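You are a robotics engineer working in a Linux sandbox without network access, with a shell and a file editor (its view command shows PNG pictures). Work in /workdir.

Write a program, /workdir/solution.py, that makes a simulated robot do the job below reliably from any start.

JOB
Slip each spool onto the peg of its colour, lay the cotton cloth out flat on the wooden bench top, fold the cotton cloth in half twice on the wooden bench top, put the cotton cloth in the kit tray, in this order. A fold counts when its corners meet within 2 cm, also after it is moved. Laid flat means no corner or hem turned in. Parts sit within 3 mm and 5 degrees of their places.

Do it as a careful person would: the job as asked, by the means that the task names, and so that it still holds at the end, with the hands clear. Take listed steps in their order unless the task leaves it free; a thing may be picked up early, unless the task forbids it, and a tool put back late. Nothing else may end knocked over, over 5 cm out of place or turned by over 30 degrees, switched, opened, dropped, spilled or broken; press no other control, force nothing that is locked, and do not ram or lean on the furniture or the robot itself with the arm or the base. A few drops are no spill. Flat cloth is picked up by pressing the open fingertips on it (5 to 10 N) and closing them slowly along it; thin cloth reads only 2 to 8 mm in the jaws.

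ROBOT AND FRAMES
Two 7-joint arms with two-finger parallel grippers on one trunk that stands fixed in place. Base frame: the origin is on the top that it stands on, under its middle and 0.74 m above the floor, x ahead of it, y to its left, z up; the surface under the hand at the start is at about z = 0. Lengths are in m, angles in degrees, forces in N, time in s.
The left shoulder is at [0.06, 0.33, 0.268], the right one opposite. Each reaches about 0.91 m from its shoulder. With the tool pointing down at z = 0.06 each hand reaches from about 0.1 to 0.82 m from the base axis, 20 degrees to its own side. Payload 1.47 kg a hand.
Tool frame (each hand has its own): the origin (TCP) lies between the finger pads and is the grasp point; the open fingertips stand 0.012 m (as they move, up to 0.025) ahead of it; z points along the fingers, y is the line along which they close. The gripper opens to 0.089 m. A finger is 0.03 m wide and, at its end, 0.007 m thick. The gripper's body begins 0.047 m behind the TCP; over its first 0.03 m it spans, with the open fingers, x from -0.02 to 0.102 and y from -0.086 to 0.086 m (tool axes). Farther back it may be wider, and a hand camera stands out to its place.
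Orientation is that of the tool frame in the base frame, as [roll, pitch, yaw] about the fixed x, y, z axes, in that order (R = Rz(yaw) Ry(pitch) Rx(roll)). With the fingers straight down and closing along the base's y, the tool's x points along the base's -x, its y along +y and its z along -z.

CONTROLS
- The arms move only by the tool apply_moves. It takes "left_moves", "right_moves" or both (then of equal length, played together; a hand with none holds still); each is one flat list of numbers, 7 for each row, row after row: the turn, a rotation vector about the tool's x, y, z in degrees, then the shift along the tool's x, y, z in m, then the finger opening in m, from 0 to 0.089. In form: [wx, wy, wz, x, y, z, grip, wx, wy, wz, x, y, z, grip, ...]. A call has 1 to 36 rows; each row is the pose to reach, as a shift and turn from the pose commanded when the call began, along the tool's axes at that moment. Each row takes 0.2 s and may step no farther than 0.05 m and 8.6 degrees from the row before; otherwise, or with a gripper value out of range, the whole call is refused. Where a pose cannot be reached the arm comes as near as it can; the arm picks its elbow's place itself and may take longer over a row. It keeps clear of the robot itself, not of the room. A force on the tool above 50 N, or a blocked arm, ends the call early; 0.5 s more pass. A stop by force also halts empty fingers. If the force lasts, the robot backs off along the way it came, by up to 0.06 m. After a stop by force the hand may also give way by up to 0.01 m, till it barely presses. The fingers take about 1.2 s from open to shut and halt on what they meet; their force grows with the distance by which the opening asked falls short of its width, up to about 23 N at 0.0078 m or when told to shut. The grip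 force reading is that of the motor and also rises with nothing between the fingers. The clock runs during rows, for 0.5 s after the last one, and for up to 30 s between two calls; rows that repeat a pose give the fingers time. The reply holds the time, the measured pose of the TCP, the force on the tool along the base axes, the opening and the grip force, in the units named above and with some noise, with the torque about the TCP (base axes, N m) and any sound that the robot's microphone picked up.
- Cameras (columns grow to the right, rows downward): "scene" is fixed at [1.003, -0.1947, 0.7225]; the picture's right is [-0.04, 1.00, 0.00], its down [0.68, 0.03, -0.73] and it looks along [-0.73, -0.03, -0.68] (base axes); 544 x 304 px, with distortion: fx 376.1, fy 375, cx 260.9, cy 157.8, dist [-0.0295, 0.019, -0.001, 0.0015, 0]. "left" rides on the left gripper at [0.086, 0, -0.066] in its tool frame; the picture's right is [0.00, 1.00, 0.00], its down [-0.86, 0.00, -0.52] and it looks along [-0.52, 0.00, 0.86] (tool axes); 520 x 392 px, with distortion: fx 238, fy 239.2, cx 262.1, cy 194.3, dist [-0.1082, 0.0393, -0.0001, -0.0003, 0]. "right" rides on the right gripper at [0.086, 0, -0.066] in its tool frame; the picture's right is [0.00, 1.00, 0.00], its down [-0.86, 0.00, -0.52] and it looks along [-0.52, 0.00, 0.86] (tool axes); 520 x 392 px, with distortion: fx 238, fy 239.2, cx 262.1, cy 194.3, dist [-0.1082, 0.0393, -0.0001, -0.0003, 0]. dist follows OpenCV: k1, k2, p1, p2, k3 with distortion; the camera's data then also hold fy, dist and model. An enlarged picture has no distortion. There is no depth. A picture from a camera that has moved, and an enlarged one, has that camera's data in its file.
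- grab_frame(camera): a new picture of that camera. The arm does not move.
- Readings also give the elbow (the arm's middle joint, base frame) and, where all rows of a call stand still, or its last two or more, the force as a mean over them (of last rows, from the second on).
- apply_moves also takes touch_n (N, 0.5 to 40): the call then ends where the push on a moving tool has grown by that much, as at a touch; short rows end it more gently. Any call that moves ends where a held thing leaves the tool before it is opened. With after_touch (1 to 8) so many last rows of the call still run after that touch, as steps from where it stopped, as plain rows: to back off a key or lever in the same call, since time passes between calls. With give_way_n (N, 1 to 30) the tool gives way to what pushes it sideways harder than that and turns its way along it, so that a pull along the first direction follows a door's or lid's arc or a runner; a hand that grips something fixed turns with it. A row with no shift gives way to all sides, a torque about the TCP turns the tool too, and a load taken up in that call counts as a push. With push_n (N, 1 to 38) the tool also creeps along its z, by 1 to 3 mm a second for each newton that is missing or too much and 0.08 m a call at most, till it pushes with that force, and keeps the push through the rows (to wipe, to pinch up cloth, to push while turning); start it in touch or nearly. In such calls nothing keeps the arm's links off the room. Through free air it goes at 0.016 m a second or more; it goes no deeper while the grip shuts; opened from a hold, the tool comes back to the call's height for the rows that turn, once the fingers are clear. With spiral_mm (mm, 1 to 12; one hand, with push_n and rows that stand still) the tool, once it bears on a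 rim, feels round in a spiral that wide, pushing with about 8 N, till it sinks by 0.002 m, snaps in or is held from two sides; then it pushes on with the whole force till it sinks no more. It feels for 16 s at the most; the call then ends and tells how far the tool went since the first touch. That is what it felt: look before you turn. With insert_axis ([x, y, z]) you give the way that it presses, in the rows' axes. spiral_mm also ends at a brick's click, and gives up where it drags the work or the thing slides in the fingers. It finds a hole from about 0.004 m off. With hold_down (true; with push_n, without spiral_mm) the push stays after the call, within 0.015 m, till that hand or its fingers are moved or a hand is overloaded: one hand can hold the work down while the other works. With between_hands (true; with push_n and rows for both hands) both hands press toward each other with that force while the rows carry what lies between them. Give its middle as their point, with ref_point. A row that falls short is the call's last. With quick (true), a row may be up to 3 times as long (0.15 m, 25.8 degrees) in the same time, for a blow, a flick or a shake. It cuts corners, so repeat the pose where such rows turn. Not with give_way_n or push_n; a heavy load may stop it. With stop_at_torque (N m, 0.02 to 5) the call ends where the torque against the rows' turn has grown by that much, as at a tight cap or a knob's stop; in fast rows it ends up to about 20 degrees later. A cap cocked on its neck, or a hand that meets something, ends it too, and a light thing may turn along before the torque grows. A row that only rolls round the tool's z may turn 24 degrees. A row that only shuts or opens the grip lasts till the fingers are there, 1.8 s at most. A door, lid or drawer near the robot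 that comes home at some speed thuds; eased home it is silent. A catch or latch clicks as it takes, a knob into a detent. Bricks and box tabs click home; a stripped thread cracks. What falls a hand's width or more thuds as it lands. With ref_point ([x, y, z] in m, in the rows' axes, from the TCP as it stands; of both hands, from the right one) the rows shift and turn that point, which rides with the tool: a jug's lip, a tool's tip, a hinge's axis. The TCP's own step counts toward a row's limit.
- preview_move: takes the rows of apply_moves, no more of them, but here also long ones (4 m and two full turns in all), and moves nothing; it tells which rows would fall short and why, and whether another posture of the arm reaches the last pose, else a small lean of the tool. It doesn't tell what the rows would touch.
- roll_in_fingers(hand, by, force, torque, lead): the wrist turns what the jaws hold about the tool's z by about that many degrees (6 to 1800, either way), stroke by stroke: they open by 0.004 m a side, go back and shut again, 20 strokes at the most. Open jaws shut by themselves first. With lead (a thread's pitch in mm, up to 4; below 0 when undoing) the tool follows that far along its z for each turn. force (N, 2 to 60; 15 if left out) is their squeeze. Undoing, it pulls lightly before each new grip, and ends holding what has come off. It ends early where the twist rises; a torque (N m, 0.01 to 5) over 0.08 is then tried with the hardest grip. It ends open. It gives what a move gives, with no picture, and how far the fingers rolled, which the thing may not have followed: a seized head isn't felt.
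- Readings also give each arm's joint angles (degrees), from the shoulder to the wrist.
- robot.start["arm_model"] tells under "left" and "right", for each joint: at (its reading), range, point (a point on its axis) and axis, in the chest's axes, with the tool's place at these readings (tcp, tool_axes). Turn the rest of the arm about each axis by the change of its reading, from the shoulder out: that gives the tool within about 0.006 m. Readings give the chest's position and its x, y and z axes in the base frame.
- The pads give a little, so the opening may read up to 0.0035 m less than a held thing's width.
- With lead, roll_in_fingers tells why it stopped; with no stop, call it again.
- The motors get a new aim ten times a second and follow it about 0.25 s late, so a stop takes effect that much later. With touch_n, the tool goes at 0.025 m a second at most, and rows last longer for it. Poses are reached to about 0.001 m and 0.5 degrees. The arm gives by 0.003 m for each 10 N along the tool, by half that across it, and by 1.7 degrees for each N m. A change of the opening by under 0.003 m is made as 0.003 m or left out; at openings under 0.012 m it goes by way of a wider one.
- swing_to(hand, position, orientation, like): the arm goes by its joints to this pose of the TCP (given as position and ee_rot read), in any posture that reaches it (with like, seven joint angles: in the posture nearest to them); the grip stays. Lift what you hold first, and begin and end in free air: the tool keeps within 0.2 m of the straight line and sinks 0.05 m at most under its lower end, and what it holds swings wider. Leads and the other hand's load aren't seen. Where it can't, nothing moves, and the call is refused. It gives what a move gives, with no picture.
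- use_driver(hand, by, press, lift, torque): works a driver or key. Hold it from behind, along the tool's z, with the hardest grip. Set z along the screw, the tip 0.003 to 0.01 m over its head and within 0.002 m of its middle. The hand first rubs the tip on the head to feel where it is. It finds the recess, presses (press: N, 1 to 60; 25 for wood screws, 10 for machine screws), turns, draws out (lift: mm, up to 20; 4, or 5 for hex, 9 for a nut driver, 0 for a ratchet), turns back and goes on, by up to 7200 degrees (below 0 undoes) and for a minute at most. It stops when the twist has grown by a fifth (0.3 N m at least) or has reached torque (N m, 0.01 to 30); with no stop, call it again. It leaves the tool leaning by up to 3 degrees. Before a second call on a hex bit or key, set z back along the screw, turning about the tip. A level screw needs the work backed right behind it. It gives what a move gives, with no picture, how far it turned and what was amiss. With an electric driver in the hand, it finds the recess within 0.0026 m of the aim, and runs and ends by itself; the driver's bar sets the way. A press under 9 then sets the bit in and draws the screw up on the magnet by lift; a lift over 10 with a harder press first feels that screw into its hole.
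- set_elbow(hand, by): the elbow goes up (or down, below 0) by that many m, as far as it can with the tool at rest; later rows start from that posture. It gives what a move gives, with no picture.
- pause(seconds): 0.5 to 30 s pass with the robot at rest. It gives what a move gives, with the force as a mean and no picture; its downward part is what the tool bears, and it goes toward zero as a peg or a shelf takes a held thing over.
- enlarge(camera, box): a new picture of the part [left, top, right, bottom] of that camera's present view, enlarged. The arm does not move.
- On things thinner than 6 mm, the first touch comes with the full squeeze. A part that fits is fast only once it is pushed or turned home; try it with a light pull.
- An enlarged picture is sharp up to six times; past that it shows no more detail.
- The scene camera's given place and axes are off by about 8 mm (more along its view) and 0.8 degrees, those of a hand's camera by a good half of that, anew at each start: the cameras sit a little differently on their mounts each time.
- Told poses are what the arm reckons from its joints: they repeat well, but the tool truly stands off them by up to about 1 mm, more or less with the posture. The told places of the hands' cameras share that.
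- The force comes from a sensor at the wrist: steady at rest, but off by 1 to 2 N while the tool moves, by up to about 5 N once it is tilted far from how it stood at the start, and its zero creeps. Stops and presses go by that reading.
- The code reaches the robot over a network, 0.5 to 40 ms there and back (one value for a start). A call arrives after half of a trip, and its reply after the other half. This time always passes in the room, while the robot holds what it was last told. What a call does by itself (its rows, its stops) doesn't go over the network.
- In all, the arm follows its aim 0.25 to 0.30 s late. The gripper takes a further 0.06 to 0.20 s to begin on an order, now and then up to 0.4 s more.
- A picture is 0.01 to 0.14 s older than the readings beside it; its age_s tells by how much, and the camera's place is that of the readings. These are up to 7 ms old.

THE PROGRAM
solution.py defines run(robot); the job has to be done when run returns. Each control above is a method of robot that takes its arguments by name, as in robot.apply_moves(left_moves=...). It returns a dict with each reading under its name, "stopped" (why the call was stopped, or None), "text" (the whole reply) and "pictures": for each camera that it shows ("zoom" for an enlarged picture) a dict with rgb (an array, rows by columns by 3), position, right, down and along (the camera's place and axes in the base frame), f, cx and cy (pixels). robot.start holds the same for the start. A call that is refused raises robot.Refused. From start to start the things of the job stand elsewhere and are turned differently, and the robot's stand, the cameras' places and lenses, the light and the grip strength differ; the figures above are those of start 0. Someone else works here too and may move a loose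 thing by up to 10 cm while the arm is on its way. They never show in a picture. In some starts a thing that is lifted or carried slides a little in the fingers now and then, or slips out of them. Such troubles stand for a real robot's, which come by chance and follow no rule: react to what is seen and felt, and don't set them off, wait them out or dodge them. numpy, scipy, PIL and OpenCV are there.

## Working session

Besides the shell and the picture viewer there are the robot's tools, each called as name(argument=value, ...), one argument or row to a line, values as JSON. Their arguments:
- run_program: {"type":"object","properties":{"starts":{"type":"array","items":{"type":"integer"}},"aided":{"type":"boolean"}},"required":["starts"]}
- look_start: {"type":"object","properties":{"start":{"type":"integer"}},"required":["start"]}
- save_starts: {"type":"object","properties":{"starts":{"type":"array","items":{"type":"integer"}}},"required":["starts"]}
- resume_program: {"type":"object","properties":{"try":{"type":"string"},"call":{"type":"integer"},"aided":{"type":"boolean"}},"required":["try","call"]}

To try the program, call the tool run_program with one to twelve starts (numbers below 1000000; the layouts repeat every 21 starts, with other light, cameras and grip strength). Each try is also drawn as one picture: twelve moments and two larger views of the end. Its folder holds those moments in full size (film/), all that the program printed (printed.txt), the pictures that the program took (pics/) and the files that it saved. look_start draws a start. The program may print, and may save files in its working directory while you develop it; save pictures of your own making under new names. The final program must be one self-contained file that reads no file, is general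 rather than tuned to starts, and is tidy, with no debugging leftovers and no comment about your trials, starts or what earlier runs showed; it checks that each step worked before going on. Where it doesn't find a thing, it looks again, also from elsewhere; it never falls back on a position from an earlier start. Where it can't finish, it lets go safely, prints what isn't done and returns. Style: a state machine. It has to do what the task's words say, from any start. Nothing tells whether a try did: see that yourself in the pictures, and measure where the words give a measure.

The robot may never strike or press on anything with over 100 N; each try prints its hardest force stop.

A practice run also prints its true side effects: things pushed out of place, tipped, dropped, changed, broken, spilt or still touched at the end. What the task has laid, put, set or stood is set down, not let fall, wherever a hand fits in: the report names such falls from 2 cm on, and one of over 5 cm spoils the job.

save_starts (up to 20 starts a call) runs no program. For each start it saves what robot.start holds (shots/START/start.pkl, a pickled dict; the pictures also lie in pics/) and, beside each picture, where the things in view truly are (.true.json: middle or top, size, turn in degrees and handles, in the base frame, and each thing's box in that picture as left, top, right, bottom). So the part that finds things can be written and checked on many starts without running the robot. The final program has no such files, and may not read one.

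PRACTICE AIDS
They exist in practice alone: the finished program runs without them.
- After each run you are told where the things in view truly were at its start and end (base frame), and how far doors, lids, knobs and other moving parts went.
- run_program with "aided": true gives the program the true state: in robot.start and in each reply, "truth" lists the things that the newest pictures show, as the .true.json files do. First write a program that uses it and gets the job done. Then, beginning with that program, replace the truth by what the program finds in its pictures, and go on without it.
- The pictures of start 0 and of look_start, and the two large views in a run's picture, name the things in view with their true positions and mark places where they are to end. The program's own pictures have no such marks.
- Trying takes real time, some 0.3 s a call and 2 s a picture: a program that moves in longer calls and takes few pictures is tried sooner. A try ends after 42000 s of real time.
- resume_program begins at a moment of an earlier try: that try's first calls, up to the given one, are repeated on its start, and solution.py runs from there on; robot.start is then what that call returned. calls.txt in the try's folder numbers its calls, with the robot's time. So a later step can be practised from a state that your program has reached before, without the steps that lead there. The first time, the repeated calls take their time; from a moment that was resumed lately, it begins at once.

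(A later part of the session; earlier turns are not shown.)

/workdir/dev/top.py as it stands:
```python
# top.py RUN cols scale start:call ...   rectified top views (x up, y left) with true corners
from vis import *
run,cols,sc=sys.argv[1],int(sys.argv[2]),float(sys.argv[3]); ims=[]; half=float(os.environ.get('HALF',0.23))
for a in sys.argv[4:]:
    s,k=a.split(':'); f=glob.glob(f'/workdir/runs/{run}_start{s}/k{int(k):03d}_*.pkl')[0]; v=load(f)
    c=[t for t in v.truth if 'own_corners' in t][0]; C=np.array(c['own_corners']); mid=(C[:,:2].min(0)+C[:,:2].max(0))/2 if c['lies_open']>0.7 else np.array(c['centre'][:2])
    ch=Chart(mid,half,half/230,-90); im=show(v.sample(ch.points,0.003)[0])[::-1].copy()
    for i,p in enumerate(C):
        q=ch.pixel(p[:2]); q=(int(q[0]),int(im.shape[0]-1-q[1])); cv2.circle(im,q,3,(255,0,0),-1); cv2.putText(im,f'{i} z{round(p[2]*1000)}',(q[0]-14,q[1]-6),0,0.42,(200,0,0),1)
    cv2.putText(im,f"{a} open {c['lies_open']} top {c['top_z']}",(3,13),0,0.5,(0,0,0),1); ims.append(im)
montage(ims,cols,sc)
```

View /workdir/dev/v.png

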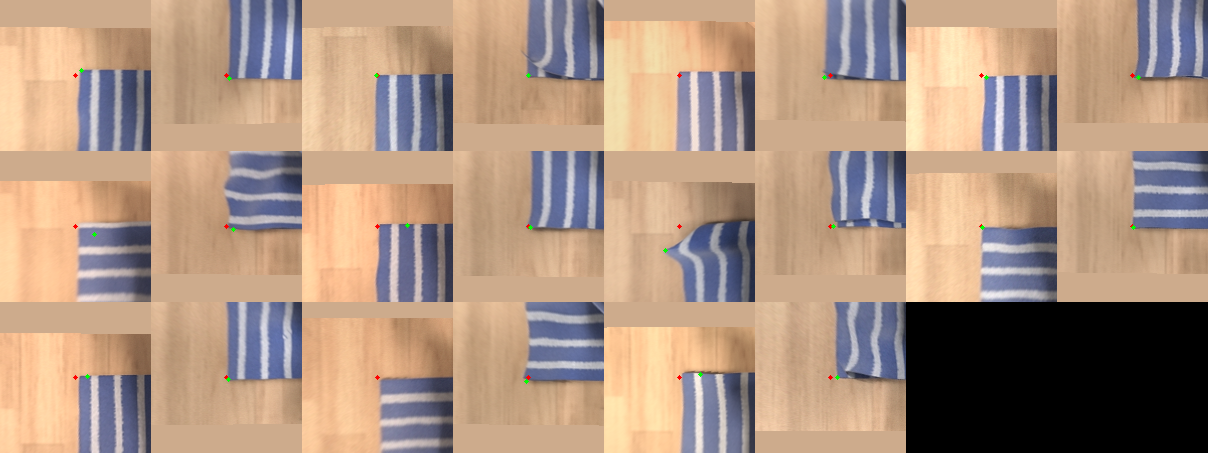

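```bash
cd /workdir/dev; grep -h "TRUE inspect2" ../runs/040_start{91,92,93,94,96,97,101}/log.txt | awk 'NR%4==0' | cut -c1-150; for s in 65 72 78 80; do grep -h "TRUE inspect2" ../runs/037_start$s/log.txt | tail -1| cut -c1-150; done; HALF=0.17 python3 top.py 040 4 0.65 91:252 92:234 93:260 94:236 96:260 97:246 101:249; awk '/STATE stow/{p=1} p' ../runs/040_start92/log.txt | grep -E "^  \[" | sed -n 7,16p | cut -c1-150;  awk '/STATE stow/{p=1} p' ../runs/036_start50/log.txt | grep -E "^  \[" | sed -n 7,16p | cut -c1-150
```

```text
TRUE inspect2 call 253 [[367, 327, 12], [377, 321, 10], [370, 325, 11], [374, 323, 12]] open 0.23 top 0.037 spread [4, 12]
TRUE inspect2 call 235 [[293, 437, 9], [298, 433, 9], [292, 435, 7], [297, 426, 11]] open 0.24 top 0.033 spread [6, 12]
TRUE inspect2 call 261 [[286, 425, 11], [280, 424, 11], [278, 419, 10], [278, 414, 12]] open 0.23 top 0.032 spread [5, 14]
TRUE inspect2 call 237 [[314, 399, 13], [316, 398, 12], [315, 401, 7], [321, 392, 24]] open 0.23 top 0.037 spread [6, 20]
TRUE inspect2 call 261 [[308, 379, 9], [312, 386, 9], [312, 386, 7], [311, 383, 9]] open 0.23 top 0.03 spread [3, 8]
TRUE inspect2 call 247 [[332, 451, 9], [335, 449, 11], [334, 446, 7], [335, 446, 8]] open 0.24 top 0.037 spread [4, 6]
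TRUE inspect2 call 250 [[223, 355, 11], [222, 351, 11], [225, 353, 7], [222, 349, 8]] open 0.24 top 0.033 spread [4, 7]
TRUE inspect2 call 202 [[376, 443, 9], [373, 443, 8], [372, 443, 7], [380, 443, 10]] open 0.26 top 0.021 spread [3, 9]
TRUE inspect2 call 186 [[285, 426, 9], [291, 428, 9], [272, 419, 7], [275, 421, 8]] open 0.25 top 0.024 spread [6, 21]
TRUE inspect2 call 328 [[424, 367, 8], [422, 367, 9], [423, 366, 10], [421, 366, 7]] open 0.25 top 0.024 spread [2, 4]
TRUE inspect2 call 190 [[216, 357, 8], [215, 354, 9], [215, 358, 7], [214, 357, 7]] open 0.25 top 0.021 spread [2, 4]
  [225] t=412.0 l p=[0.4794, 0.2455, 0.2578] o=[-156, -9, -33] F=[-1.9, -3.9, -1.4] w=0.0032 gf=20.2 j=[-15, -2, 10, 117, 32, 80, 9]  
  [225] t=412.0 r p=[0.4445, 0.1169, 0.2601] o=[125, 7, 23] F=[1.0, 7.0, -0.6] w=0.0036 gf=21.1 j=[24, 8, 24, 111, 12, 41, 94]  
  [226] t=413.8 l p=[0.4758, 0.3416, 0.2614] o=[-162, -13, -32] F=[-3.0, -5.2, -1.6] w=0.0032 gf=20.5 j=[-20, 4, 4, 108, 26, 90, -4]  
  [226] t=413.8 r p=[0.4252, 0.2154, 0.2622] o=[118, 9, 22] F=[2.3, 8.3, -0.5] w=0.0036 gf=21.2 j=[36, 20, 22, 96, -3, 42, 119]  
  [227] t=420.1 l p=[0.2995, 0.4162, 0.0447] o=[158, -13, -31] F=[-2.3, -2.2, -1.4] w=0.0032 gf=21.0 j=[-28, 3, -5, 149, 22, 58, -72]  
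  [227] t=420.1 r p=[0.247, 0.2837, 0.0479] o=[158, 9, 22] F=[1.3, 5.0, -0.4] w=0.0032 gf=20.8 j=[60, 36, 12, 108, -30, 15, 119]  
  [228] t=423.1 l p=[0.3111, 0.4429, 0.1379] o=[158, -12, -31] F=[-0.4, 1.6, -1.6] w=0.018 gf=0.0 j=[-30, -7, -8, 141, 16, 76, -67]  
  [228] t=423.1 r p=[0.2362, 0.2565, 0.1381] o=[158, 9, 21] F=[-0.2, 1.1, -0.2] w=0.0184 gf=0.2 j=[54, 22, 20, 114, -22, 24, 112]  
  [229] t=423.9 l p=[0.3117, 0.4432, 0.159] o=[158, -12, -31] F=[-0.4, 1.8, -1.7] w=0.018 gf=0.0 j=[-30, -9, -8, 139, 16, 79, -66]  
  [230] t=424.7 r p=[0.2367, 0.2564, 0.1597] o=[158, 9, 21] F=[-0.1, 1.1, 0.0] w=0.0184 gf=0.1 j=[53, 20, 21, 114, -20, 26, 110]  
  [154] t=302.2 l p=[0.4791, 0.2604, 0.257] o=[-157, -10, -33] F=[-3.1, -10.7, -0.3] w=0.0032 gf=27.7 j=[-15, 0, 8, 116, 31, 82, 6]  
  [154] t=302.2 r p=[0.4399, 0.1292, 0.2602] o=[124, 7, 24] F=[2.5, 9.7, -0.3] w=0.0032 gf=28.1 j=[26, 9, 23, 110, 11, 40, 97]  
  [155] t=303.9 l p=[0.4772, 0.3445, 0.2609] o=[-161, -13, -32] F=[-4.2, -12.8, -0.4] w=0.0035 gf=27.8 j=[-20, 5, 3, 108, 26, 90, -4]  
  [155] t=303.9 r p=[0.4252, 0.2107, 0.2629] o=[118, 9, 23] F=[4.4, 12.7, 0.0] w=0.0035 gf=27.9 j=[36, 19, 22, 97, -2, 42, 118]  
  [156] t=310.1 l p=[0.3019, 0.4192, 0.046] o=[158, -12, -31] F=[-3.8, -16.8, 7.1] w=0.0041 gf=27.7 j=[-28, 4, -6, 148, 22, 59, -72]  
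  [156] t=310.1 r p=[0.2501, 0.2784, 0.0502] o=[157, 9, 23] F=[5.5, 14.0, -0.9] w=0.0035 gf=28.2 j=[61, 35, 11, 110, -30, 13, 119]  
  [157] t=314.7 l p=[0.3148, 0.4534, 0.1391] o=[159, -11, -31] F=[0.3, 0.0, -0.5] w=0.0181 gf=0.0 j=[-30, -6, -9, 139, 16, 76, -68]  
  [157] t=314.7 r p=[0.237, 0.2481, 0.1366] o=[158, 9, 21] F=[-0.5, -0.5, -0.3] w=0.0181 gf=0.1 j=[54, 20, 20, 116, -21, 23, 111]  
  [158] t=315.6 l p=[0.3156, 0.4532, 0.1598] o=[159, -11, -31] F=[0.3, 0.1, -0.5] w=0.0181 gf=0.0 j=[-30, -8, -9, 138, 15, 79, -66]  
  [159] t=316.5 r p=[0.2374, 0.2485, 0.1608] o=[158, 9, 21] F=[-0.4, -1.0, 0.0] w=0.0181 gf=0.2 j=[53, 18, 21, 115, -18, 26, 109]  
```

View /workdir/dev/v.png

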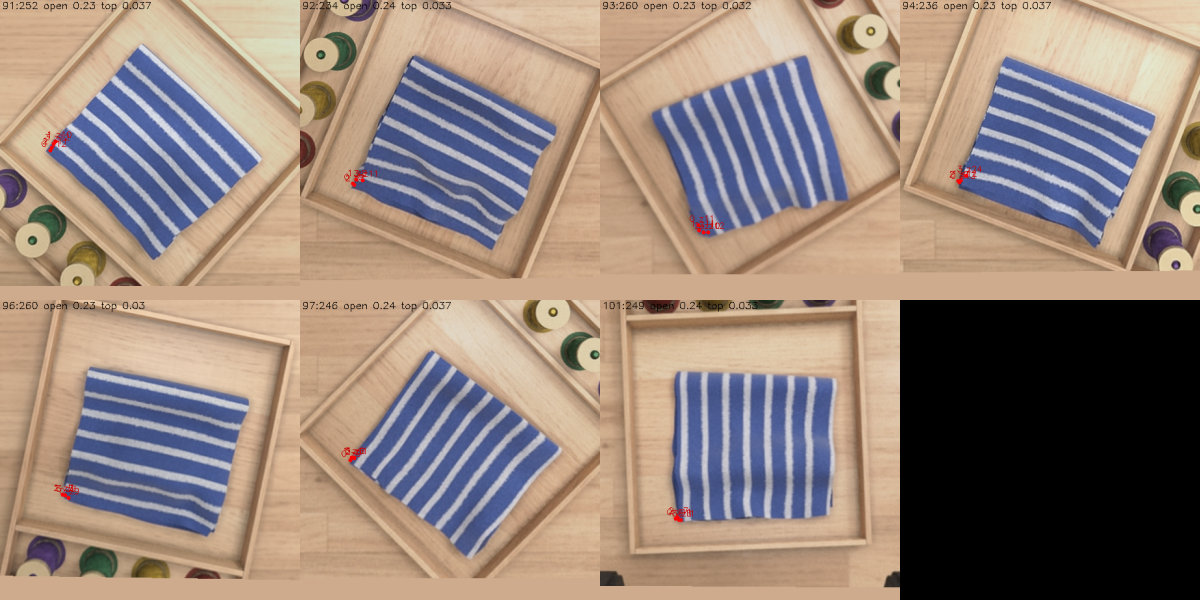

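```bash
cd /workdir; cat src/a_arms.py src/b_sight.py
```

```text
"""Spools onto their pegs; cloth laid flat, folded twice and put in the kit tray."""
import collections
import contextlib
import copy
import itertools

import cv2
import numpy as np
from scipy import ndimage, optimize, spatial
from scipy.spatial.transform import Rotation

HANDS = ('left', 'right')
SIDE = {'left': 1, 'right': -1}
OTHER = {'left': 'right', 'right': 'left'}
OPEN = 0.089
DOWN = np.diag([-1.0, 1.0, -1.0])


# ---------------------------------------------------------------- small geometry

def unit(v):
    v = np.asarray(v, float)
    return v / max(np.linalg.norm(v), 1e-12)


def perp(v):
    return np.array([-v[1], v[0]])


def bearing(v):
    return float(np.degrees(np.arctan2(v[1], v[0])))


def towards(angle):
    return np.array([np.cos(np.radians(angle)), np.sin(np.radians(angle))])


def wrap(angle):
    return (angle + 180.0) % 360.0 - 180.0


def dist(a, b):
    return float(np.linalg.norm(np.asarray(a) - np.asarray(b)))


def turn_between(a, b):
    return float(np.degrees(np.arccos(np.clip((np.trace(a.T @ b) - 1) / 2, -1, 1))))


def tool_axes(yaw, lean_x=0.0, lean_y=0.0):
    """Fingers down, the hand camera looking towards `yaw`; then the fingers lean towards x and y."""
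    lean, turn = Rotation.from_rotvec([[lean_y, -lean_x, 0], [0, 0, yaw]], degrees=True).as_matrix()
    return lean @ turn @ DOWN


def finger_reach(grip):
    """How far the fingertips stand ahead of the TCP at this opening."""
    return 0.0245 - 0.0125 * np.clip((grip - 0.035) / 0.054, 0, 1) ** 1.6


def fingertips(pose):
    """From the TCP to the middle between the fingertips, at the height of their lowest edge."""
    rot = tool_axes(*pose[3:6])
    return finger_reach(pose[6]) * rot[:, 2] - [0, 0, 0.012 * abs(rot[2, 0]) + (pose[6] / 2 + 0.006) * abs(rot[2, 1])]


def at_height(way, z, **more):
    return dict(way, tip=[*way['tip'][:2], z], **more)


class Trouble(Exception):
    """A step did not go as planned; the state machine looks again and decides anew."""


# ---------------------------------------------------------------- the arms

class Arm:
    """Kinematics of one arm, and its shape as a set of balls."""
    LINKS = [.065, .065, .07, .055, .055, .055, .065, .06, .05, .05, .05, .055, .05, .06, .056, .056]
    BODY = np.array([[0, 0, -.19, .048], [0, .04, -.165, .028], [0, .018, -.135, .04], [0, -.018, -.135, .04], [0, .022, -.09, .034],
                     [0, -.022, -.09, .034], [-.028, 0, -.11, .034], [.093, 0, -.073, .025], [.06, 0, -.1, .022]])
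    FINGERS = np.array([[i * x, j * y, z, r] for i in (1, -1) for j in (1, -1)
                        for x, y, z, r in ((.009, .003, -.006, .009), (.008, .008, -.02, .012), (.004, .014, -.038, .016), (.001, .02, -.06, .022))])
    RADII = np.r_[LINKS, BODY[:, 3], FINGERS[:, 3]]
    HAND, PALM = slice(16, None), slice(16, 25)
    LENGTH = 0.247
    WRIST_BEND = -8, 124

    def __init__(self, hand, model, chest):
        self.hand = hand
        self.at = np.array(model['at'])
        self.low, self.high = np.array(model['range']).T
        self.axis = np.array([unit(a) for a in model['axis']])
        self.point = np.array(model['point']) + chest
        self.tcp = np.array(model['tcp']) + chest
        self.tool = Rotation.from_matrix(np.array(model['tool_axes']).T).as_matrix()
        self.base = self.point[0, :2]

    def forward(self, q):
        turns = Rotation.from_rotvec(self.axis * (q - self.at)[:, None], degrees=True).as_matrix()
        rot, shift, points, axes = np.eye(3), np.zeros(3), [], []
        for turn, axis, point in zip(turns, self.axis, self.point):
            points.append(rot @ point + shift)
            axes.append(rot @ axis)
            shift = shift + rot @ (point - turn @ point)
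            rot = rot @ turn
        return np.array(points), np.array(axes), rot @ self.tcp + shift, rot @ self.tool

    def inverse(self, q, position, rot, steps=12, free=1.0):
        """The joints that reach the pose with the least motion from q, or None. `free` is zero for joints that are to stay."""
        q = np.array(q, float)
        for _ in range(steps):
            points, axes, here, now = self.forward(q)
            error = np.r_[position - here, 0.3 * Rotation.from_matrix(rot @ now.T).as_rotvec()]
            if np.linalg.norm(error) < 5e-4:
                return q
            jac = np.vstack([np.cross(axes, position - points).T, 0.3 * axes.T]) * free
            step = np.degrees(jac.T @ np.linalg.solve(jac @ jac.T + 1e-5 * np.eye(6), error))
            q += step * min(1.0, 20 / np.abs(step).max())
        return None

    def excess(self, q, margin=True):
        """How far each joint is outside its range; with a margin, outside the range in which it moves easily."""
        low, high = self.low + 4 * margin, self.high - 4 * margin
        if margin:
            low[5], high[5] = self.WRIST_BEND
        return np.maximum(low - q, q - high)

    def balls(self, q, grip):
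        points, axes, tcp, rot = self.forward(q)
        shoulder, upper, elbow, wrist = points[0], points[2], points[3], points[4]
        bend = wrist + axes[4] * ((elbow - wrist) @ axes[4])
        top = tcp + rot[:, 2] * ((wrist - tcp) @ rot[:, 2])
        links = [shoulder * [1, 1, 0.2], shoulder * [1, 1, 0.6], shoulder,
                 0.67 * shoulder + 0.33 * upper, 0.33 * shoulder + 0.67 * upper, upper, elbow, bend,
                 0.75 * bend + 0.25 * wrist, 0.5 * (bend + wrist), 0.25 * bend + 0.75 * wrist, wrist, top,
                 elbow + 0.09 * SIDE[self.hand] * axes[3], shoulder + 0.042 * axes[1], shoulder - 0.042 * axes[1]]
        fingers = self.FINGERS[:, :3] + np.sign(self.FINGERS[:, :3]) * [0, grip / 2, 0] + [0, 0, finger_reach(grip)]
        hand = np.vstack([self.BODY[:, :3] * [1, SIDE[self.hand], 1], fingers])
        return np.vstack([links, tcp + hand @ rot.T])

    def azimuth(self, position):
        return bearing(position[:2] - self.base)

    def ease(self, pose, recline):
        """Leans the tool so that the arm is not stretched out, nor its upper part reclined by more than this."""
        pose = pose.copy()
        for _ in range(30):
            along = tool_axes(*pose[3:6])[:, 2]
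            top = pose[:3] - self.LENGTH * along - self.point[0]
            out = unit(top[:2])
            wrist = np.array([np.linalg.norm(top[:2]), top[2]]) - 0.076 * unit([-along[2], along[:2] @ out])
            span = np.linalg.norm(wrist)
            opening = np.arccos(np.clip((span ** 2 - 0.0347) / (0.5954 * span), -1, 1))
            back = np.degrees(np.arctan2(wrist[1], wrist[0]) + opening) - 79.8
            if span > 0.632:
                pose[4:6] += 2 * out
            elif back > recline or span < 0.146:
                pose[4:6] -= 2 * out
            else:
                break
        return pose


class Rig:
    """Moves the two arms through waypoints, after playing each path through on the arm model.

    A pose is [x, y, z, yaw, lean_x, lean_y, opening]. A waypoint is a dict of what changes:
    p (place), tip (place of the fingertips), z, by (shift), yaw, lean, grip; rows and step slow it down; ease lets the tool lean.
    """
    REAR_LIMIT = -0.175
    RACK_FRONT = 0.08
    ELBOW_SWAY = 0.14
    SWING_HEIGHT = 0.16
    POLE = np.array([[0.0, 0.0, z, r] for z, r in [(.04, .06), (.1, .06)] + [(z, .03) for z in np.arange(.15, .9, .04)]])

    def __init__(self, robot):
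        self.robot = robot
        self.now = robot.start
        chest = np.array(self.now['chest position'])
        self.arm = {h: Arm(h, self.now['arm_model'][h], chest) for h in HANDS}
        self.grip = {h: min(self.width(h), OPEN) for h in HANDS}
        self.front, self.right_edge = 0.75, -0.47
        self.things = self.POLE
        self.barred = []

    def call(self, control, **arguments):
        try:
            reply = getattr(self.robot, control)(**arguments)
        except self.robot.Refused as refusal:
            raise Trouble(f'{control} was refused: {refusal}')
        if 'left_position' in reply:
            self.now = reply
        return reply

    def position(self, hand):
        return np.array(self.now[hand + '_position'], float)

    def axes(self, hand):
        return Rotation.from_euler('xyz', self.now[hand + '_ee_rot'], degrees=True).as_matrix()

    def joints(self, hand):
        return np.array(self.now[hand + '_joint angles'], float)

    def width(self, hand):
        return self.now[hand + '_width']

    def empty(self, hand):
        """Whether the fingers are shut on nothing."""
        return self.grip[hand] < 0.004 and self.width(hand) < 0.001

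    def pose(self, hand):
        rot = self.axes(hand)
        lean = unit(rot[:2, 2]) * np.degrees(np.arccos(np.clip(-rot[2, 2], -1, 1)))
        upright = DOWN @ tool_axes(0, *lean).T @ rot @ DOWN
        return np.array([*self.position(hand), bearing(upright[:, 0]), *lean, self.grip[hand]])

    def state(self):
        return {h: (self.pose(h), self.joints(h)) for h in HANDS}

    def _next_pose(self, hand, pose, way, recline):
        arm, goal = self.arm[hand], pose.copy()
        aim = np.add(way.get('p', way.get('tip', goal[:3])), way.get('by', 0.0))
        aim[2] = way.get('z', aim[2])
        goal[4:6] = way.get('lean', goal[4:6])
        goal[6] = way.get('grip', goal[6])
        goal[3] += wrap(way.get('yaw', goal[3]) - goal[3])
        for _ in range(2 if way.get('ease') else 0):
            goal[:3] = aim - ('tip' in way) * fingertips(goal)
            goal = arm.ease(goal, recline)
        goal[:3] = aim - ('tip' in way) * fingertips(goal)
        return goal

    def pose_at(self, hand, way, recline=29):
        """The pose at a waypoint, whatever the pose before it."""
        return self._next_pose(hand, np.r_[self.pose(hand)[:4], 0, 0, self.grip[hand]], way, recline)

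    def gap(self, balls):
        """How far the arms are from each other, from the bench and what stands on it, from the wall and rack behind, and from swaying out."""
        radii = Arm.RADII
        apart = spatial.distance.cdist(balls['left'], balls['right']) - radii[:, None] - radii - 0.012
        apart[Arm.HAND, Arm.HAND] += 0.012
        gaps = [apart.min()]
        beside = np.maximum(balls['right'][:, :2] - [self.RACK_FRONT, self.right_edge - 0.015], 0)
        gaps.append((np.linalg.norm(beside, axis=1) - radii).min())
        for own in balls.values():
            gaps.append((own[:, 0] - radii).min() - self.REAR_LIMIT)
            gaps.append((np.linalg.norm(np.maximum(own[Arm.PALM, ::2] - [self.front, 0], 0), axis=1) - radii[Arm.PALM]).min())
            gaps.append(self.ELBOW_SWAY - abs((own[5, :2] - own[2, :2]) @ perp(unit(own[11, :2] - own[2, :2]))))
            gaps.append((spatial.distance.cdist(own, self.things[:, :3]) - radii[:, None] - self.things[:, 3]).min())
            gaps.append((np.linalg.norm(own[Arm.HAND, None] - own[:3], axis=2) - radii[Arm.HAND, None] - radii[:3]).min() + 0.015)
        return min(gaps)

    @contextlib.contextmanager
    def minding(self, balls):
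        """For a while, paths keep clear of these balls too."""
        before, self.things = self.things, np.vstack([self.things, balls])
        try:
            yield
        finally:
            self.things = before

    def plan(self, ways, state=None, margin=True):
        """Rows for the hands and the state after them, or None if the path cannot be followed safely.

        Paths are chosen with a margin, so that small errors in the state do not bar them later.
        """
        ways = {h: [w] if isinstance(w, dict) else w for h, w in ways.items()}
        eased = any(way.get('ease') for own in ways.values() for way in own)
        for recline in (29, 21, 12) if eased else (29,):
            planned = self._play(ways, dict(state or self.state()), recline, margin)
            if planned:
                return planned
        return None

    def _play(self, ways, state, recline, margin, step=0.047, turn=7.7):
        balls = {h: self.arm[h].balls(state[h][1], state[h][0][6]) for h in HANDS}
        least = min(0.0, self.gap(balls) - 0.004) - (0 if margin else 0.008)
        slack = {h: np.maximum(self.arm[h].excess(state[h][1], margin) + 2, 0) for h in ways}
        rows = {h: [] for h in ways}
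        for index in range(max(map(len, ways.values()))):
            legs, count = {}, 1
            for hand, own in ways.items():
                way = own[index] if index < len(own) else {}
                pose = state[hand][0]
                change = self._next_pose(hand, pose, way, recline) - pose
                swept = 10 * turn_between(*(tool_axes(*(pose + t * change)[3:6]) for t in (0.45, 0.55)))
                count = max(count, way.get('rows', 1), int(np.ceil(swept / turn)),
                            int(np.ceil(np.linalg.norm(change[:3]) / way.get('step', step))))
                legs[hand] = pose, change
            for k in range(1, count + 1):
                for hand, (pose, change) in legs.items():
                    row = pose + change * k / count
                    rows[hand].append(row)
                    if k % 2 == 0 or k == count:
                        q = self.arm[hand].inverse(state[hand][1], row[:3], tool_axes(*row[3:6]))
                        if q is None or np.any(self.arm[hand].excess(q, margin) > slack[hand]):
                            return None
                        state[hand] = row, q
                        balls[hand] = self.arm[hand].balls(q, row[6])
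                if (k % 2 == 0 or k == count) and self.gap(balls) < least:
                    return None
        return rows, state

    def can(self, *stages, state=None):
        """The state after these stages of waypoints, or None."""
        state = state or self.state()
        for ways in stages:
            planned = self.plan(ways, state)
            if planned is None:
                return None
            state = planned[1]
        return state

    def move(self, ways, **options):
        """Follows the waypoints, going on if a thing reported lost is still held. Returns why the motion was stopped, or None."""
        planned = self.plan(ways) or self.plan(ways, margin=False)
        if planned is None:
            raise Trouble('no safe path')
        rows, alarms = {hand: np.array(own) for hand, own in planned[0].items()}, 0
        while any(map(len, rows.values())):
            stopped, done = self._send({hand: own[:36] for hand, own in rows.items()}, options), 36
            if stopped:
                alarms += 1
                if 'left the tool' not in stopped or alarms > 3 or any(map(self.empty, rows)):
                    return stopped
                done = sum(np.linalg.norm(own[:36, :3] - self.position(hand), axis=1) for hand, own in rows.items()).argmin()
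            rows = {hand: own[done:] for hand, own in rows.items()}
        return None

    def _send(self, rows, options):
        moves = {}
        for hand, own in rows.items():
            rot, here, flat = self.axes(hand), self.position(hand), []
< truncated lines 336-399 >
...tation.from_matrix(tool_axes(*pose[3:6])).as_euler('xyz', degrees=True)
        try:
            reply = self.call('swing_to', hand=hand, position=pose[:3].tolist(), orientation=orientation.tolist(), like=q.tolist())
        except Trouble:
            self.barred.append((hand, q))
            return False
        if reply['stopped']:
            raise Trouble(reply['stopped'])
        return True

    def _lifts(self, hands, z):
        """Stages that take those of the hands up that are lower than z, and the state after them."""
        stages, state = [], self.state()
        for hand in hands:
            if state[hand][0][2] < z - 0.01:
                outward = 0.04 * towards(self.arm[hand].azimuth(state[hand][0]))
                for more in ({}, dict(lean=(0, 0)), dict(by=[*-outward, 0]), dict(by=[*outward, 0])):
                    stage = {hand: dict(z=z, ease=True, **more)}
                    after = self.can(stage, state=state)
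                    if after:
                        stages, state = stages + [stage], after
                        break
        return stages, state

    def rise(self, hands, z):
        """Lifts low hands. One that is stopped on its way up draws back towards its own side."""
        for stage in self._lifts(hands, z)[0]:
            stopped = self.move(stage)
            if stopped:
                self.move({hand: dict(by=[0, 0.07 * SIDE[hand], 0.01]) for hand in stage})
                raise Trouble(stopped)

    def reach(self, ways, *stages):
        """Takes empty hands through free air to these waypoints, elbows up, if the stages can follow. Returns whether it did."""
        goal = self.stance(ways)
        if not goal or not self.can(*stages, state=goal):
            return False
        final = {h: dict(p=goal[h][0][:3], yaw=goal[h][0][3], lean=goal[h][0][4:6], grip=goal[h][0][6]) for h in ways}
        after = self.can(final)
        if not (after and all(np.abs(after[h][1] - goal[h][1]).max() < 14 for h in ways) and self.can(*stages, state=after)):
            route = self._route(final, stages)
            if route is None:
                return False
            self.rise(final, self.SWING_HEIGHT)
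            if not all(self.swing(*swing) for swing in route):
                return self.reach(ways, *stages)
        final = {h: way for h, way in final.items() if dist(self.position(h), way['p']) > 0.003 or abs(self.grip[h] - way['grip']) > 0.002
                 or turn_between(self.axes(h), tool_axes(way['yaw'], *way['lean'])) > 2}
        if final:
            self.go(final)
        return True

    def _route(self, final, stages):
        """Swings that end near these waypoints, if need be by way of a roomy pose in front of the arm, or None."""
        state = self._lifts(final, self.SWING_HEIGHT)[1]
        roomy = {h: np.array([0.52, 0.33 * SIDE[h], 0.28, 180, 0, 0, self.grip[h]]) for h in final}
        for back in (0.0, 0.06, -0.06):
            near = self.stance({h: dict(way, by=[*(-back * towards(self.arm[h].azimuth(way['p']))), 0], z=max(way['p'][2], self.SWING_HEIGHT),
                                        ease=way['p'][2] < self.SWING_HEIGHT) for h, way in final.items()})
            if not near or not self.can(final, *stages, state=near):
                continue
            moving = [h for h in final if np.abs(state[h][1] - near[h][1]).max() > 3]
            moving.sort(key=lambda h: -dist(near[h][0][:2], self.arm[OTHER[h]].base))
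            for count, order in itertools.product(range(len(moving) + 1), itertools.permutations(moving)):
                for detour in itertools.permutations(moving, count):
                    route = [(h, roomy[h], self.posture(h, roomy[h])) for h in detour] + [(h, *near[h]) for h in order]
                    if self._swung(route, state):
                        return route
        return None


# ---------------------------------------------------------------- pictures

class View:
    """A picture with the place of its camera. Its colours are scaled so that the bench's wood is (1, 1, 1).

    `fix` is the mounting error of the camera: a shift and a rotation vector in the frame of the tool.
    """

    def __init__(self, picture, tool, wood, fix=np.zeros(6)):
        self.picture, self.tool, self.wood = picture, tool, wood
        self.rgb = ((picture['rgb'] + 4.0) / wood).astype(np.float32)
        turn = tool @ Rotation.from_rotvec(fix[3:]).as_matrix() @ tool.T
        self.position = np.array(picture['position']) + tool @ fix[:3]
        self.axes = turn @ np.array([picture['right'], picture['down'], picture['along']], float).T
        self.matrix = np.array([[picture['f'], 0, picture['cx']], [0, picture.get('fy', picture['f']), picture['cy']], [0, 0, 1.0]])
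        self.lens = np.array(picture.get('dist', np.zeros(5)), float)

    def placed(self, position, axes):
        other = copy.copy(self)
        other.position, other.axes = position, axes
        return other

    def refixed(self, fix):
        plain = np.array([self.picture[k] for k in ('right', 'down', 'along')], float).T
        return self.placed(self.picture['position'] + self.tool @ fix[:3],
                           self.tool @ Rotation.from_rotvec(fix[3:]).as_matrix() @ self.tool.T @ plain)

    def project(self, points):
        seen = (np.asarray(points, float) - self.position) @ self.axes
        flat = seen[..., :2] / np.maximum(seen[..., 2:], 1e-3)
        x, y = np.moveaxis(np.clip(flat, -2, 2), -1, 0)
        k1, k2, p1, p2, k3 = self.lens
        r2 = x * x + y * y
        gain = 1 + r2 * (k1 + r2 * (k2 + r2 * k3))
        bent = np.stack([x * gain + 2 * p1 * x * y + p2 * (r2 + 2 * x * x), y * gain + p1 * (r2 + 2 * y * y) + 2 * p2 * x * y], -1)
        return bent * self.matrix.diagonal()[:2] + self.matrix[:2, 2]

    def ground(self, pixels):
        flat = cv2.undistortPoints(np.asarray(pixels, float).reshape(-1, 1, 2), self.matrix, self.lens)[:, 0]
        rays = np.c_[flat, np.ones(len(flat))] @ self.axes.T
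        return self.position[:2] - rays[:, :2] * self.position[2] / np.minimum(rays[:, 2:], -1e-3)

    def middle(self):
        return self.ground([self.matrix[0, 2], 0.7 * self.matrix[1, 2]])[0]

    def sample(self, places, z):
        """The colours at these places (rows by columns by 2) and heights, and which of them are in the picture."""
        pixels = self.project(np.dstack([places, np.broadcast_to(z, places.shape[:2])])).astype(np.float32)
        inside = np.all((pixels > 2) & (pixels < np.array(self.rgb.shape[1::-1]) - 3), axis=-1)
        rgb = cv2.remap(self.rgb, pixels[..., 0], pixels[..., 1], cv2.INTER_CUBIC)
        return np.where(inside[..., None], np.maximum(rgb, 0.02), np.float32(1)), inside


class Chart:
    """A raster over the bench: columns run along `heading`, rows along the direction 90 degrees to its left."""

    def __init__(self, centre, half, step, heading=0.0):
        self.centre, self.step = np.array(centre[:2], float), step
        self.axes = np.array([towards(heading), towards(heading + 90)])
        self.middle = np.round(np.broadcast_to(half, 2) / step)
        columns, rows = np.meshgrid(*(np.arange(2 * m + 1) for m in self.middle))
        self.points = self.place(np.stack([columns, rows], -1))

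    def place(self, pixels):
        return self.centre + (np.asarray(pixels) - self.middle) * self.step @ self.axes

    def pixel(self, points):
        return (np.asarray(points) - self.centre) @ self.axes.T / self.step + self.middle

    def read(self, image, points):
        return ndimage.map_coordinates(image.astype(np.float32), np.moveaxis(self.pixel(points), -1, 0)[::-1], order=1)

    def ring_mean(self, image, inner, outer):
        span = np.arange(-int(outer / self.step), int(outer / self.step) + 1) * self.step
        radius = np.hypot(span, span[:, None])
        ring = (radius >= inner) & (radius <= outer)
        return cv2.filter2D(image.astype(np.float32), -1, ring / ring.sum())

    def peaks(self, score, least, apart):
        best = (score > least) & (score == ndimage.maximum_filter(score, 2 * int(apart / self.step) + 1))
        found = []
        for point in self.points[best][np.argsort(-score[best])]:
            if all(dist(point, other) > apart for other in found):
                found.append(point)
        return found


def blur(image, sigma):
    return cv2.GaussianBlur(image.astype(np.float32), (0, 0), sigma)


def disc(radius):
    return cv2.getStructuringElement(cv2.MORPH_ELLIPSE, (2 * int(radius) + 1,) * 2)


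def tint(rgb):
    return np.log(rgb[..., ::2] / rgb[..., 1:2])


def off_tint(rgb, wanted):
    return np.linalg.norm(tint(rgb) - wanted, axis=-1)


def is_wood(rgb):
    return (off_tint(rgb, (0, 0)) < 0.17) & (rgb[..., 1] > 0.4)


def wood_colour(rgb):
    """The colour of the wood in a raw picture, or None if there is too little of it."""
    red, green, blue = np.moveaxis(blur(rgb, 1.5), -1, 0)
    wood = (red > 1.12 * blue) & (red > 1.02 * green) & (red < 1.5 * green) & (blue > 0.5 * red) & (red > 70) & (red < 250)
    return np.median(rgb[wood], axis=0) + 4.0 if wood.mean() > 0.2 else None


def wood_grain(chart, view):
    """The fine pattern of the wood as seen on the bench's plane, and where there is wood."""
    rgb, inside = view.sample(chart.points, 0.0)
    wood = cv2.erode((inside & is_wood(blur(rgb, 1))).astype(np.uint8), disc(2)).astype(np.float32)
    light = np.log(rgb[..., 1:].mean(-1))
    grain = (blur(light, 0.8) - blur(light * wood, 4) / (blur(wood, 4) + 1e-6)) * wood
    return np.clip(grain, -0.04, 0.04), wood > 0


def match_grain(chart, first, second, reach, size=14):
    """Patches of wood seen in both pictures: their places in each, and how firmly the grain pins them down."""
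    (a, in_a), (b, in_b) = first, second
    both = cv2.blur((in_a & in_b).astype(np.float32), (2 * size + 1,) * 2)
    edge, found = size + reach, []
    for row, column in itertools.product(*(range(edge, length - edge, size) for length in a.shape)):
        if both[row, column] < 0.9:
            continue
        patch = a[row - size:row + size + 1, column - size:column + size + 1]
        score = cv2.matchTemplate(b[row - edge:row + edge + 1, column - edge:column + edge + 1], patch, cv2.TM_CCOEFF_NORMED)
        i, j = np.unravel_index(score.argmax(), score.shape)
        if score[i, j] < 0.55 or not (0 < i < 2 * reach and 0 < j < 2 * reach):
            continue
        s = score[i - 1:i + 2, j - 1:j + 2].astype(float)
        cross = (s[2, 2] + s[0, 0] - s[2, 0] - s[0, 2]) / 4
        peak = -np.array([[s[1, 0] + s[1, 2] - 2 * s[1, 1], cross], [cross, s[0, 1] + s[2, 1] - 2 * s[1, 1]]])
        if np.linalg.eigvalsh(peak)[0] > 0.005:
            shift = np.linalg.solve(peak, [(s[1, 2] - s[1, 0]) / 2, (s[2, 1] - s[0, 1]) / 2]) + [j - reach, i - reach]
            found.append(([*chart.place([column, row]), 0], [*chart.place([column, row] + shift), 0],
                          np.linalg.cholesky(peak / (1.05 - s[1, 1])) / chart.step))
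    return found


def calibrate(views, chart, bare):
    """The mounting error that makes the bare wood look the same in all views of a hand camera, or None."""
    fix = np.zeros(6)
    for reach in (12, 6, 3):
        now = [view.refixed(fix) for view in views]
        grains = [(grain, wood & bare) for grain, wood in (wood_grain(chart, view) for view in now)]
        pairs = []
        for i, j in itertools.combinations(range(len(views)), 2):
            found = match_grain(chart, grains[i], grains[j], reach)
            if found:
                here, there, firm = map(np.array, zip(*found))
                pairs.append((i, j, now[i].project(here), now[j].project(there), firm))
        if not pairs:
            return None

        def misfit(guess):
            seen = [view.refixed(guess) for view in views]
            apart = [np.einsum('ni,nij->nj', seen[i].ground(a) - seen[j].ground(b), firm).ravel() for i, j, a, b, firm in pairs]
            return np.concatenate(apart + [guess / 0.04])

        for scale in (0.2 * reach, 0.05 * reach):
            fix = optimize.least_squares(misfit, fix, loss='cauchy', f_scale=scale, x_scale=0.01, ftol=1e-5).x
    agreeing = np.sum(np.abs(misfit(fix)).reshape(-1, 2).max(1) < 0.4)
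    return fix if len(views) >= 3 and agreeing > 60 and np.abs(fix).max() < 0.04 else None


def bench_edges(views, chart):
    """The front and the right edge of the bench: beyond them, the wood of the floor shifts from view to view."""
    alike, power = 0.0, 0.0
    for (a, in_a), (b, in_b) in itertools.combinations([wood_grain(chart, view) for view in views], 2):
        alike, power = alike + a * b, power + (a * a + b * b) / 2 * (in_a & in_b)
    vote = np.where(power > 0, blur(alike, 2) / (blur(power, 2) + 1e-9) - 0.4, -0.02)
    front, right = vote.shape[1] - 1, 0
    for _ in range(2):
        front = np.cumsum(vote[right:].sum(0)).argmax()
        right = len(vote) - 1 - np.cumsum(vote[::-1, :front].sum(1)).argmax()
    return chart.place([front, right]) + [-0.011, 0.015]


class Eyes:
    """The two hand cameras and the fixed one."""
    WOOD = np.array([205.0, 171.0, 140.0])

    def __init__(self, rig):
        self.rig = rig
        self.fix = {hand: np.zeros(6) for hand in HANDS}
        self.wood, self.mount = {}, {}

    def _view(self, hand, picture):
        wood = wood_colour(picture['rgb'])
        if wood is not None:
            self.wood[hand] = wood
        return View(picture, self.rig.axes(hand), self.wood.get(hand, self.WOOD), self.fix[hand])

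    def scene(self):
        picture = self.rig.call('grab_frame', camera='scene')['pictures']['scene']
        wood = wood_colour(picture['rgb'])
        return View(picture, np.eye(3), self.WOOD if wood is None else wood)

    def wide(self, hand):
        view = self._view(hand, self.rig.call('grab_frame', camera=hand)['pictures'][hand])
        plain = view.refixed(np.zeros(6))
        self.mount[hand] = plain.placed(view.tool.T @ (plain.position - self.rig.position(hand)), view.tool.T @ plain.axes)
        return view

    def close(self, hand, centre, half, heights=(0.0,)):
        """An enlarged picture of what lies within `half` of this place."""
        mount, tool = self.mount[hand], self.rig.axes(hand)
        camera = mount.placed(self.rig.position(hand) + tool @ mount.position, tool @ mount.axes)
        pixels = camera.project([[*(centre[:2] + half * towards(a)), z] for a in range(0, 360, 30) for z in heights])
        frame = np.array(mount.rgb.shape[1::-1])
        size = frame * np.clip((np.ptp(pixels, axis=0) / frame).max(), 0.17, 1.0)
        corner = np.clip((pixels.min(0) + pixels.max(0) - size) / 2, 0, frame - size)
        if size[0] > 0.85 * frame[0]:
            return self.wide(hand)
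        box = [int(v) for v in (*corner, *(corner + size))]
        return self._view(hand, self.rig.call('enlarge', camera=hand, box=box)['pictures']['zoom'])
```

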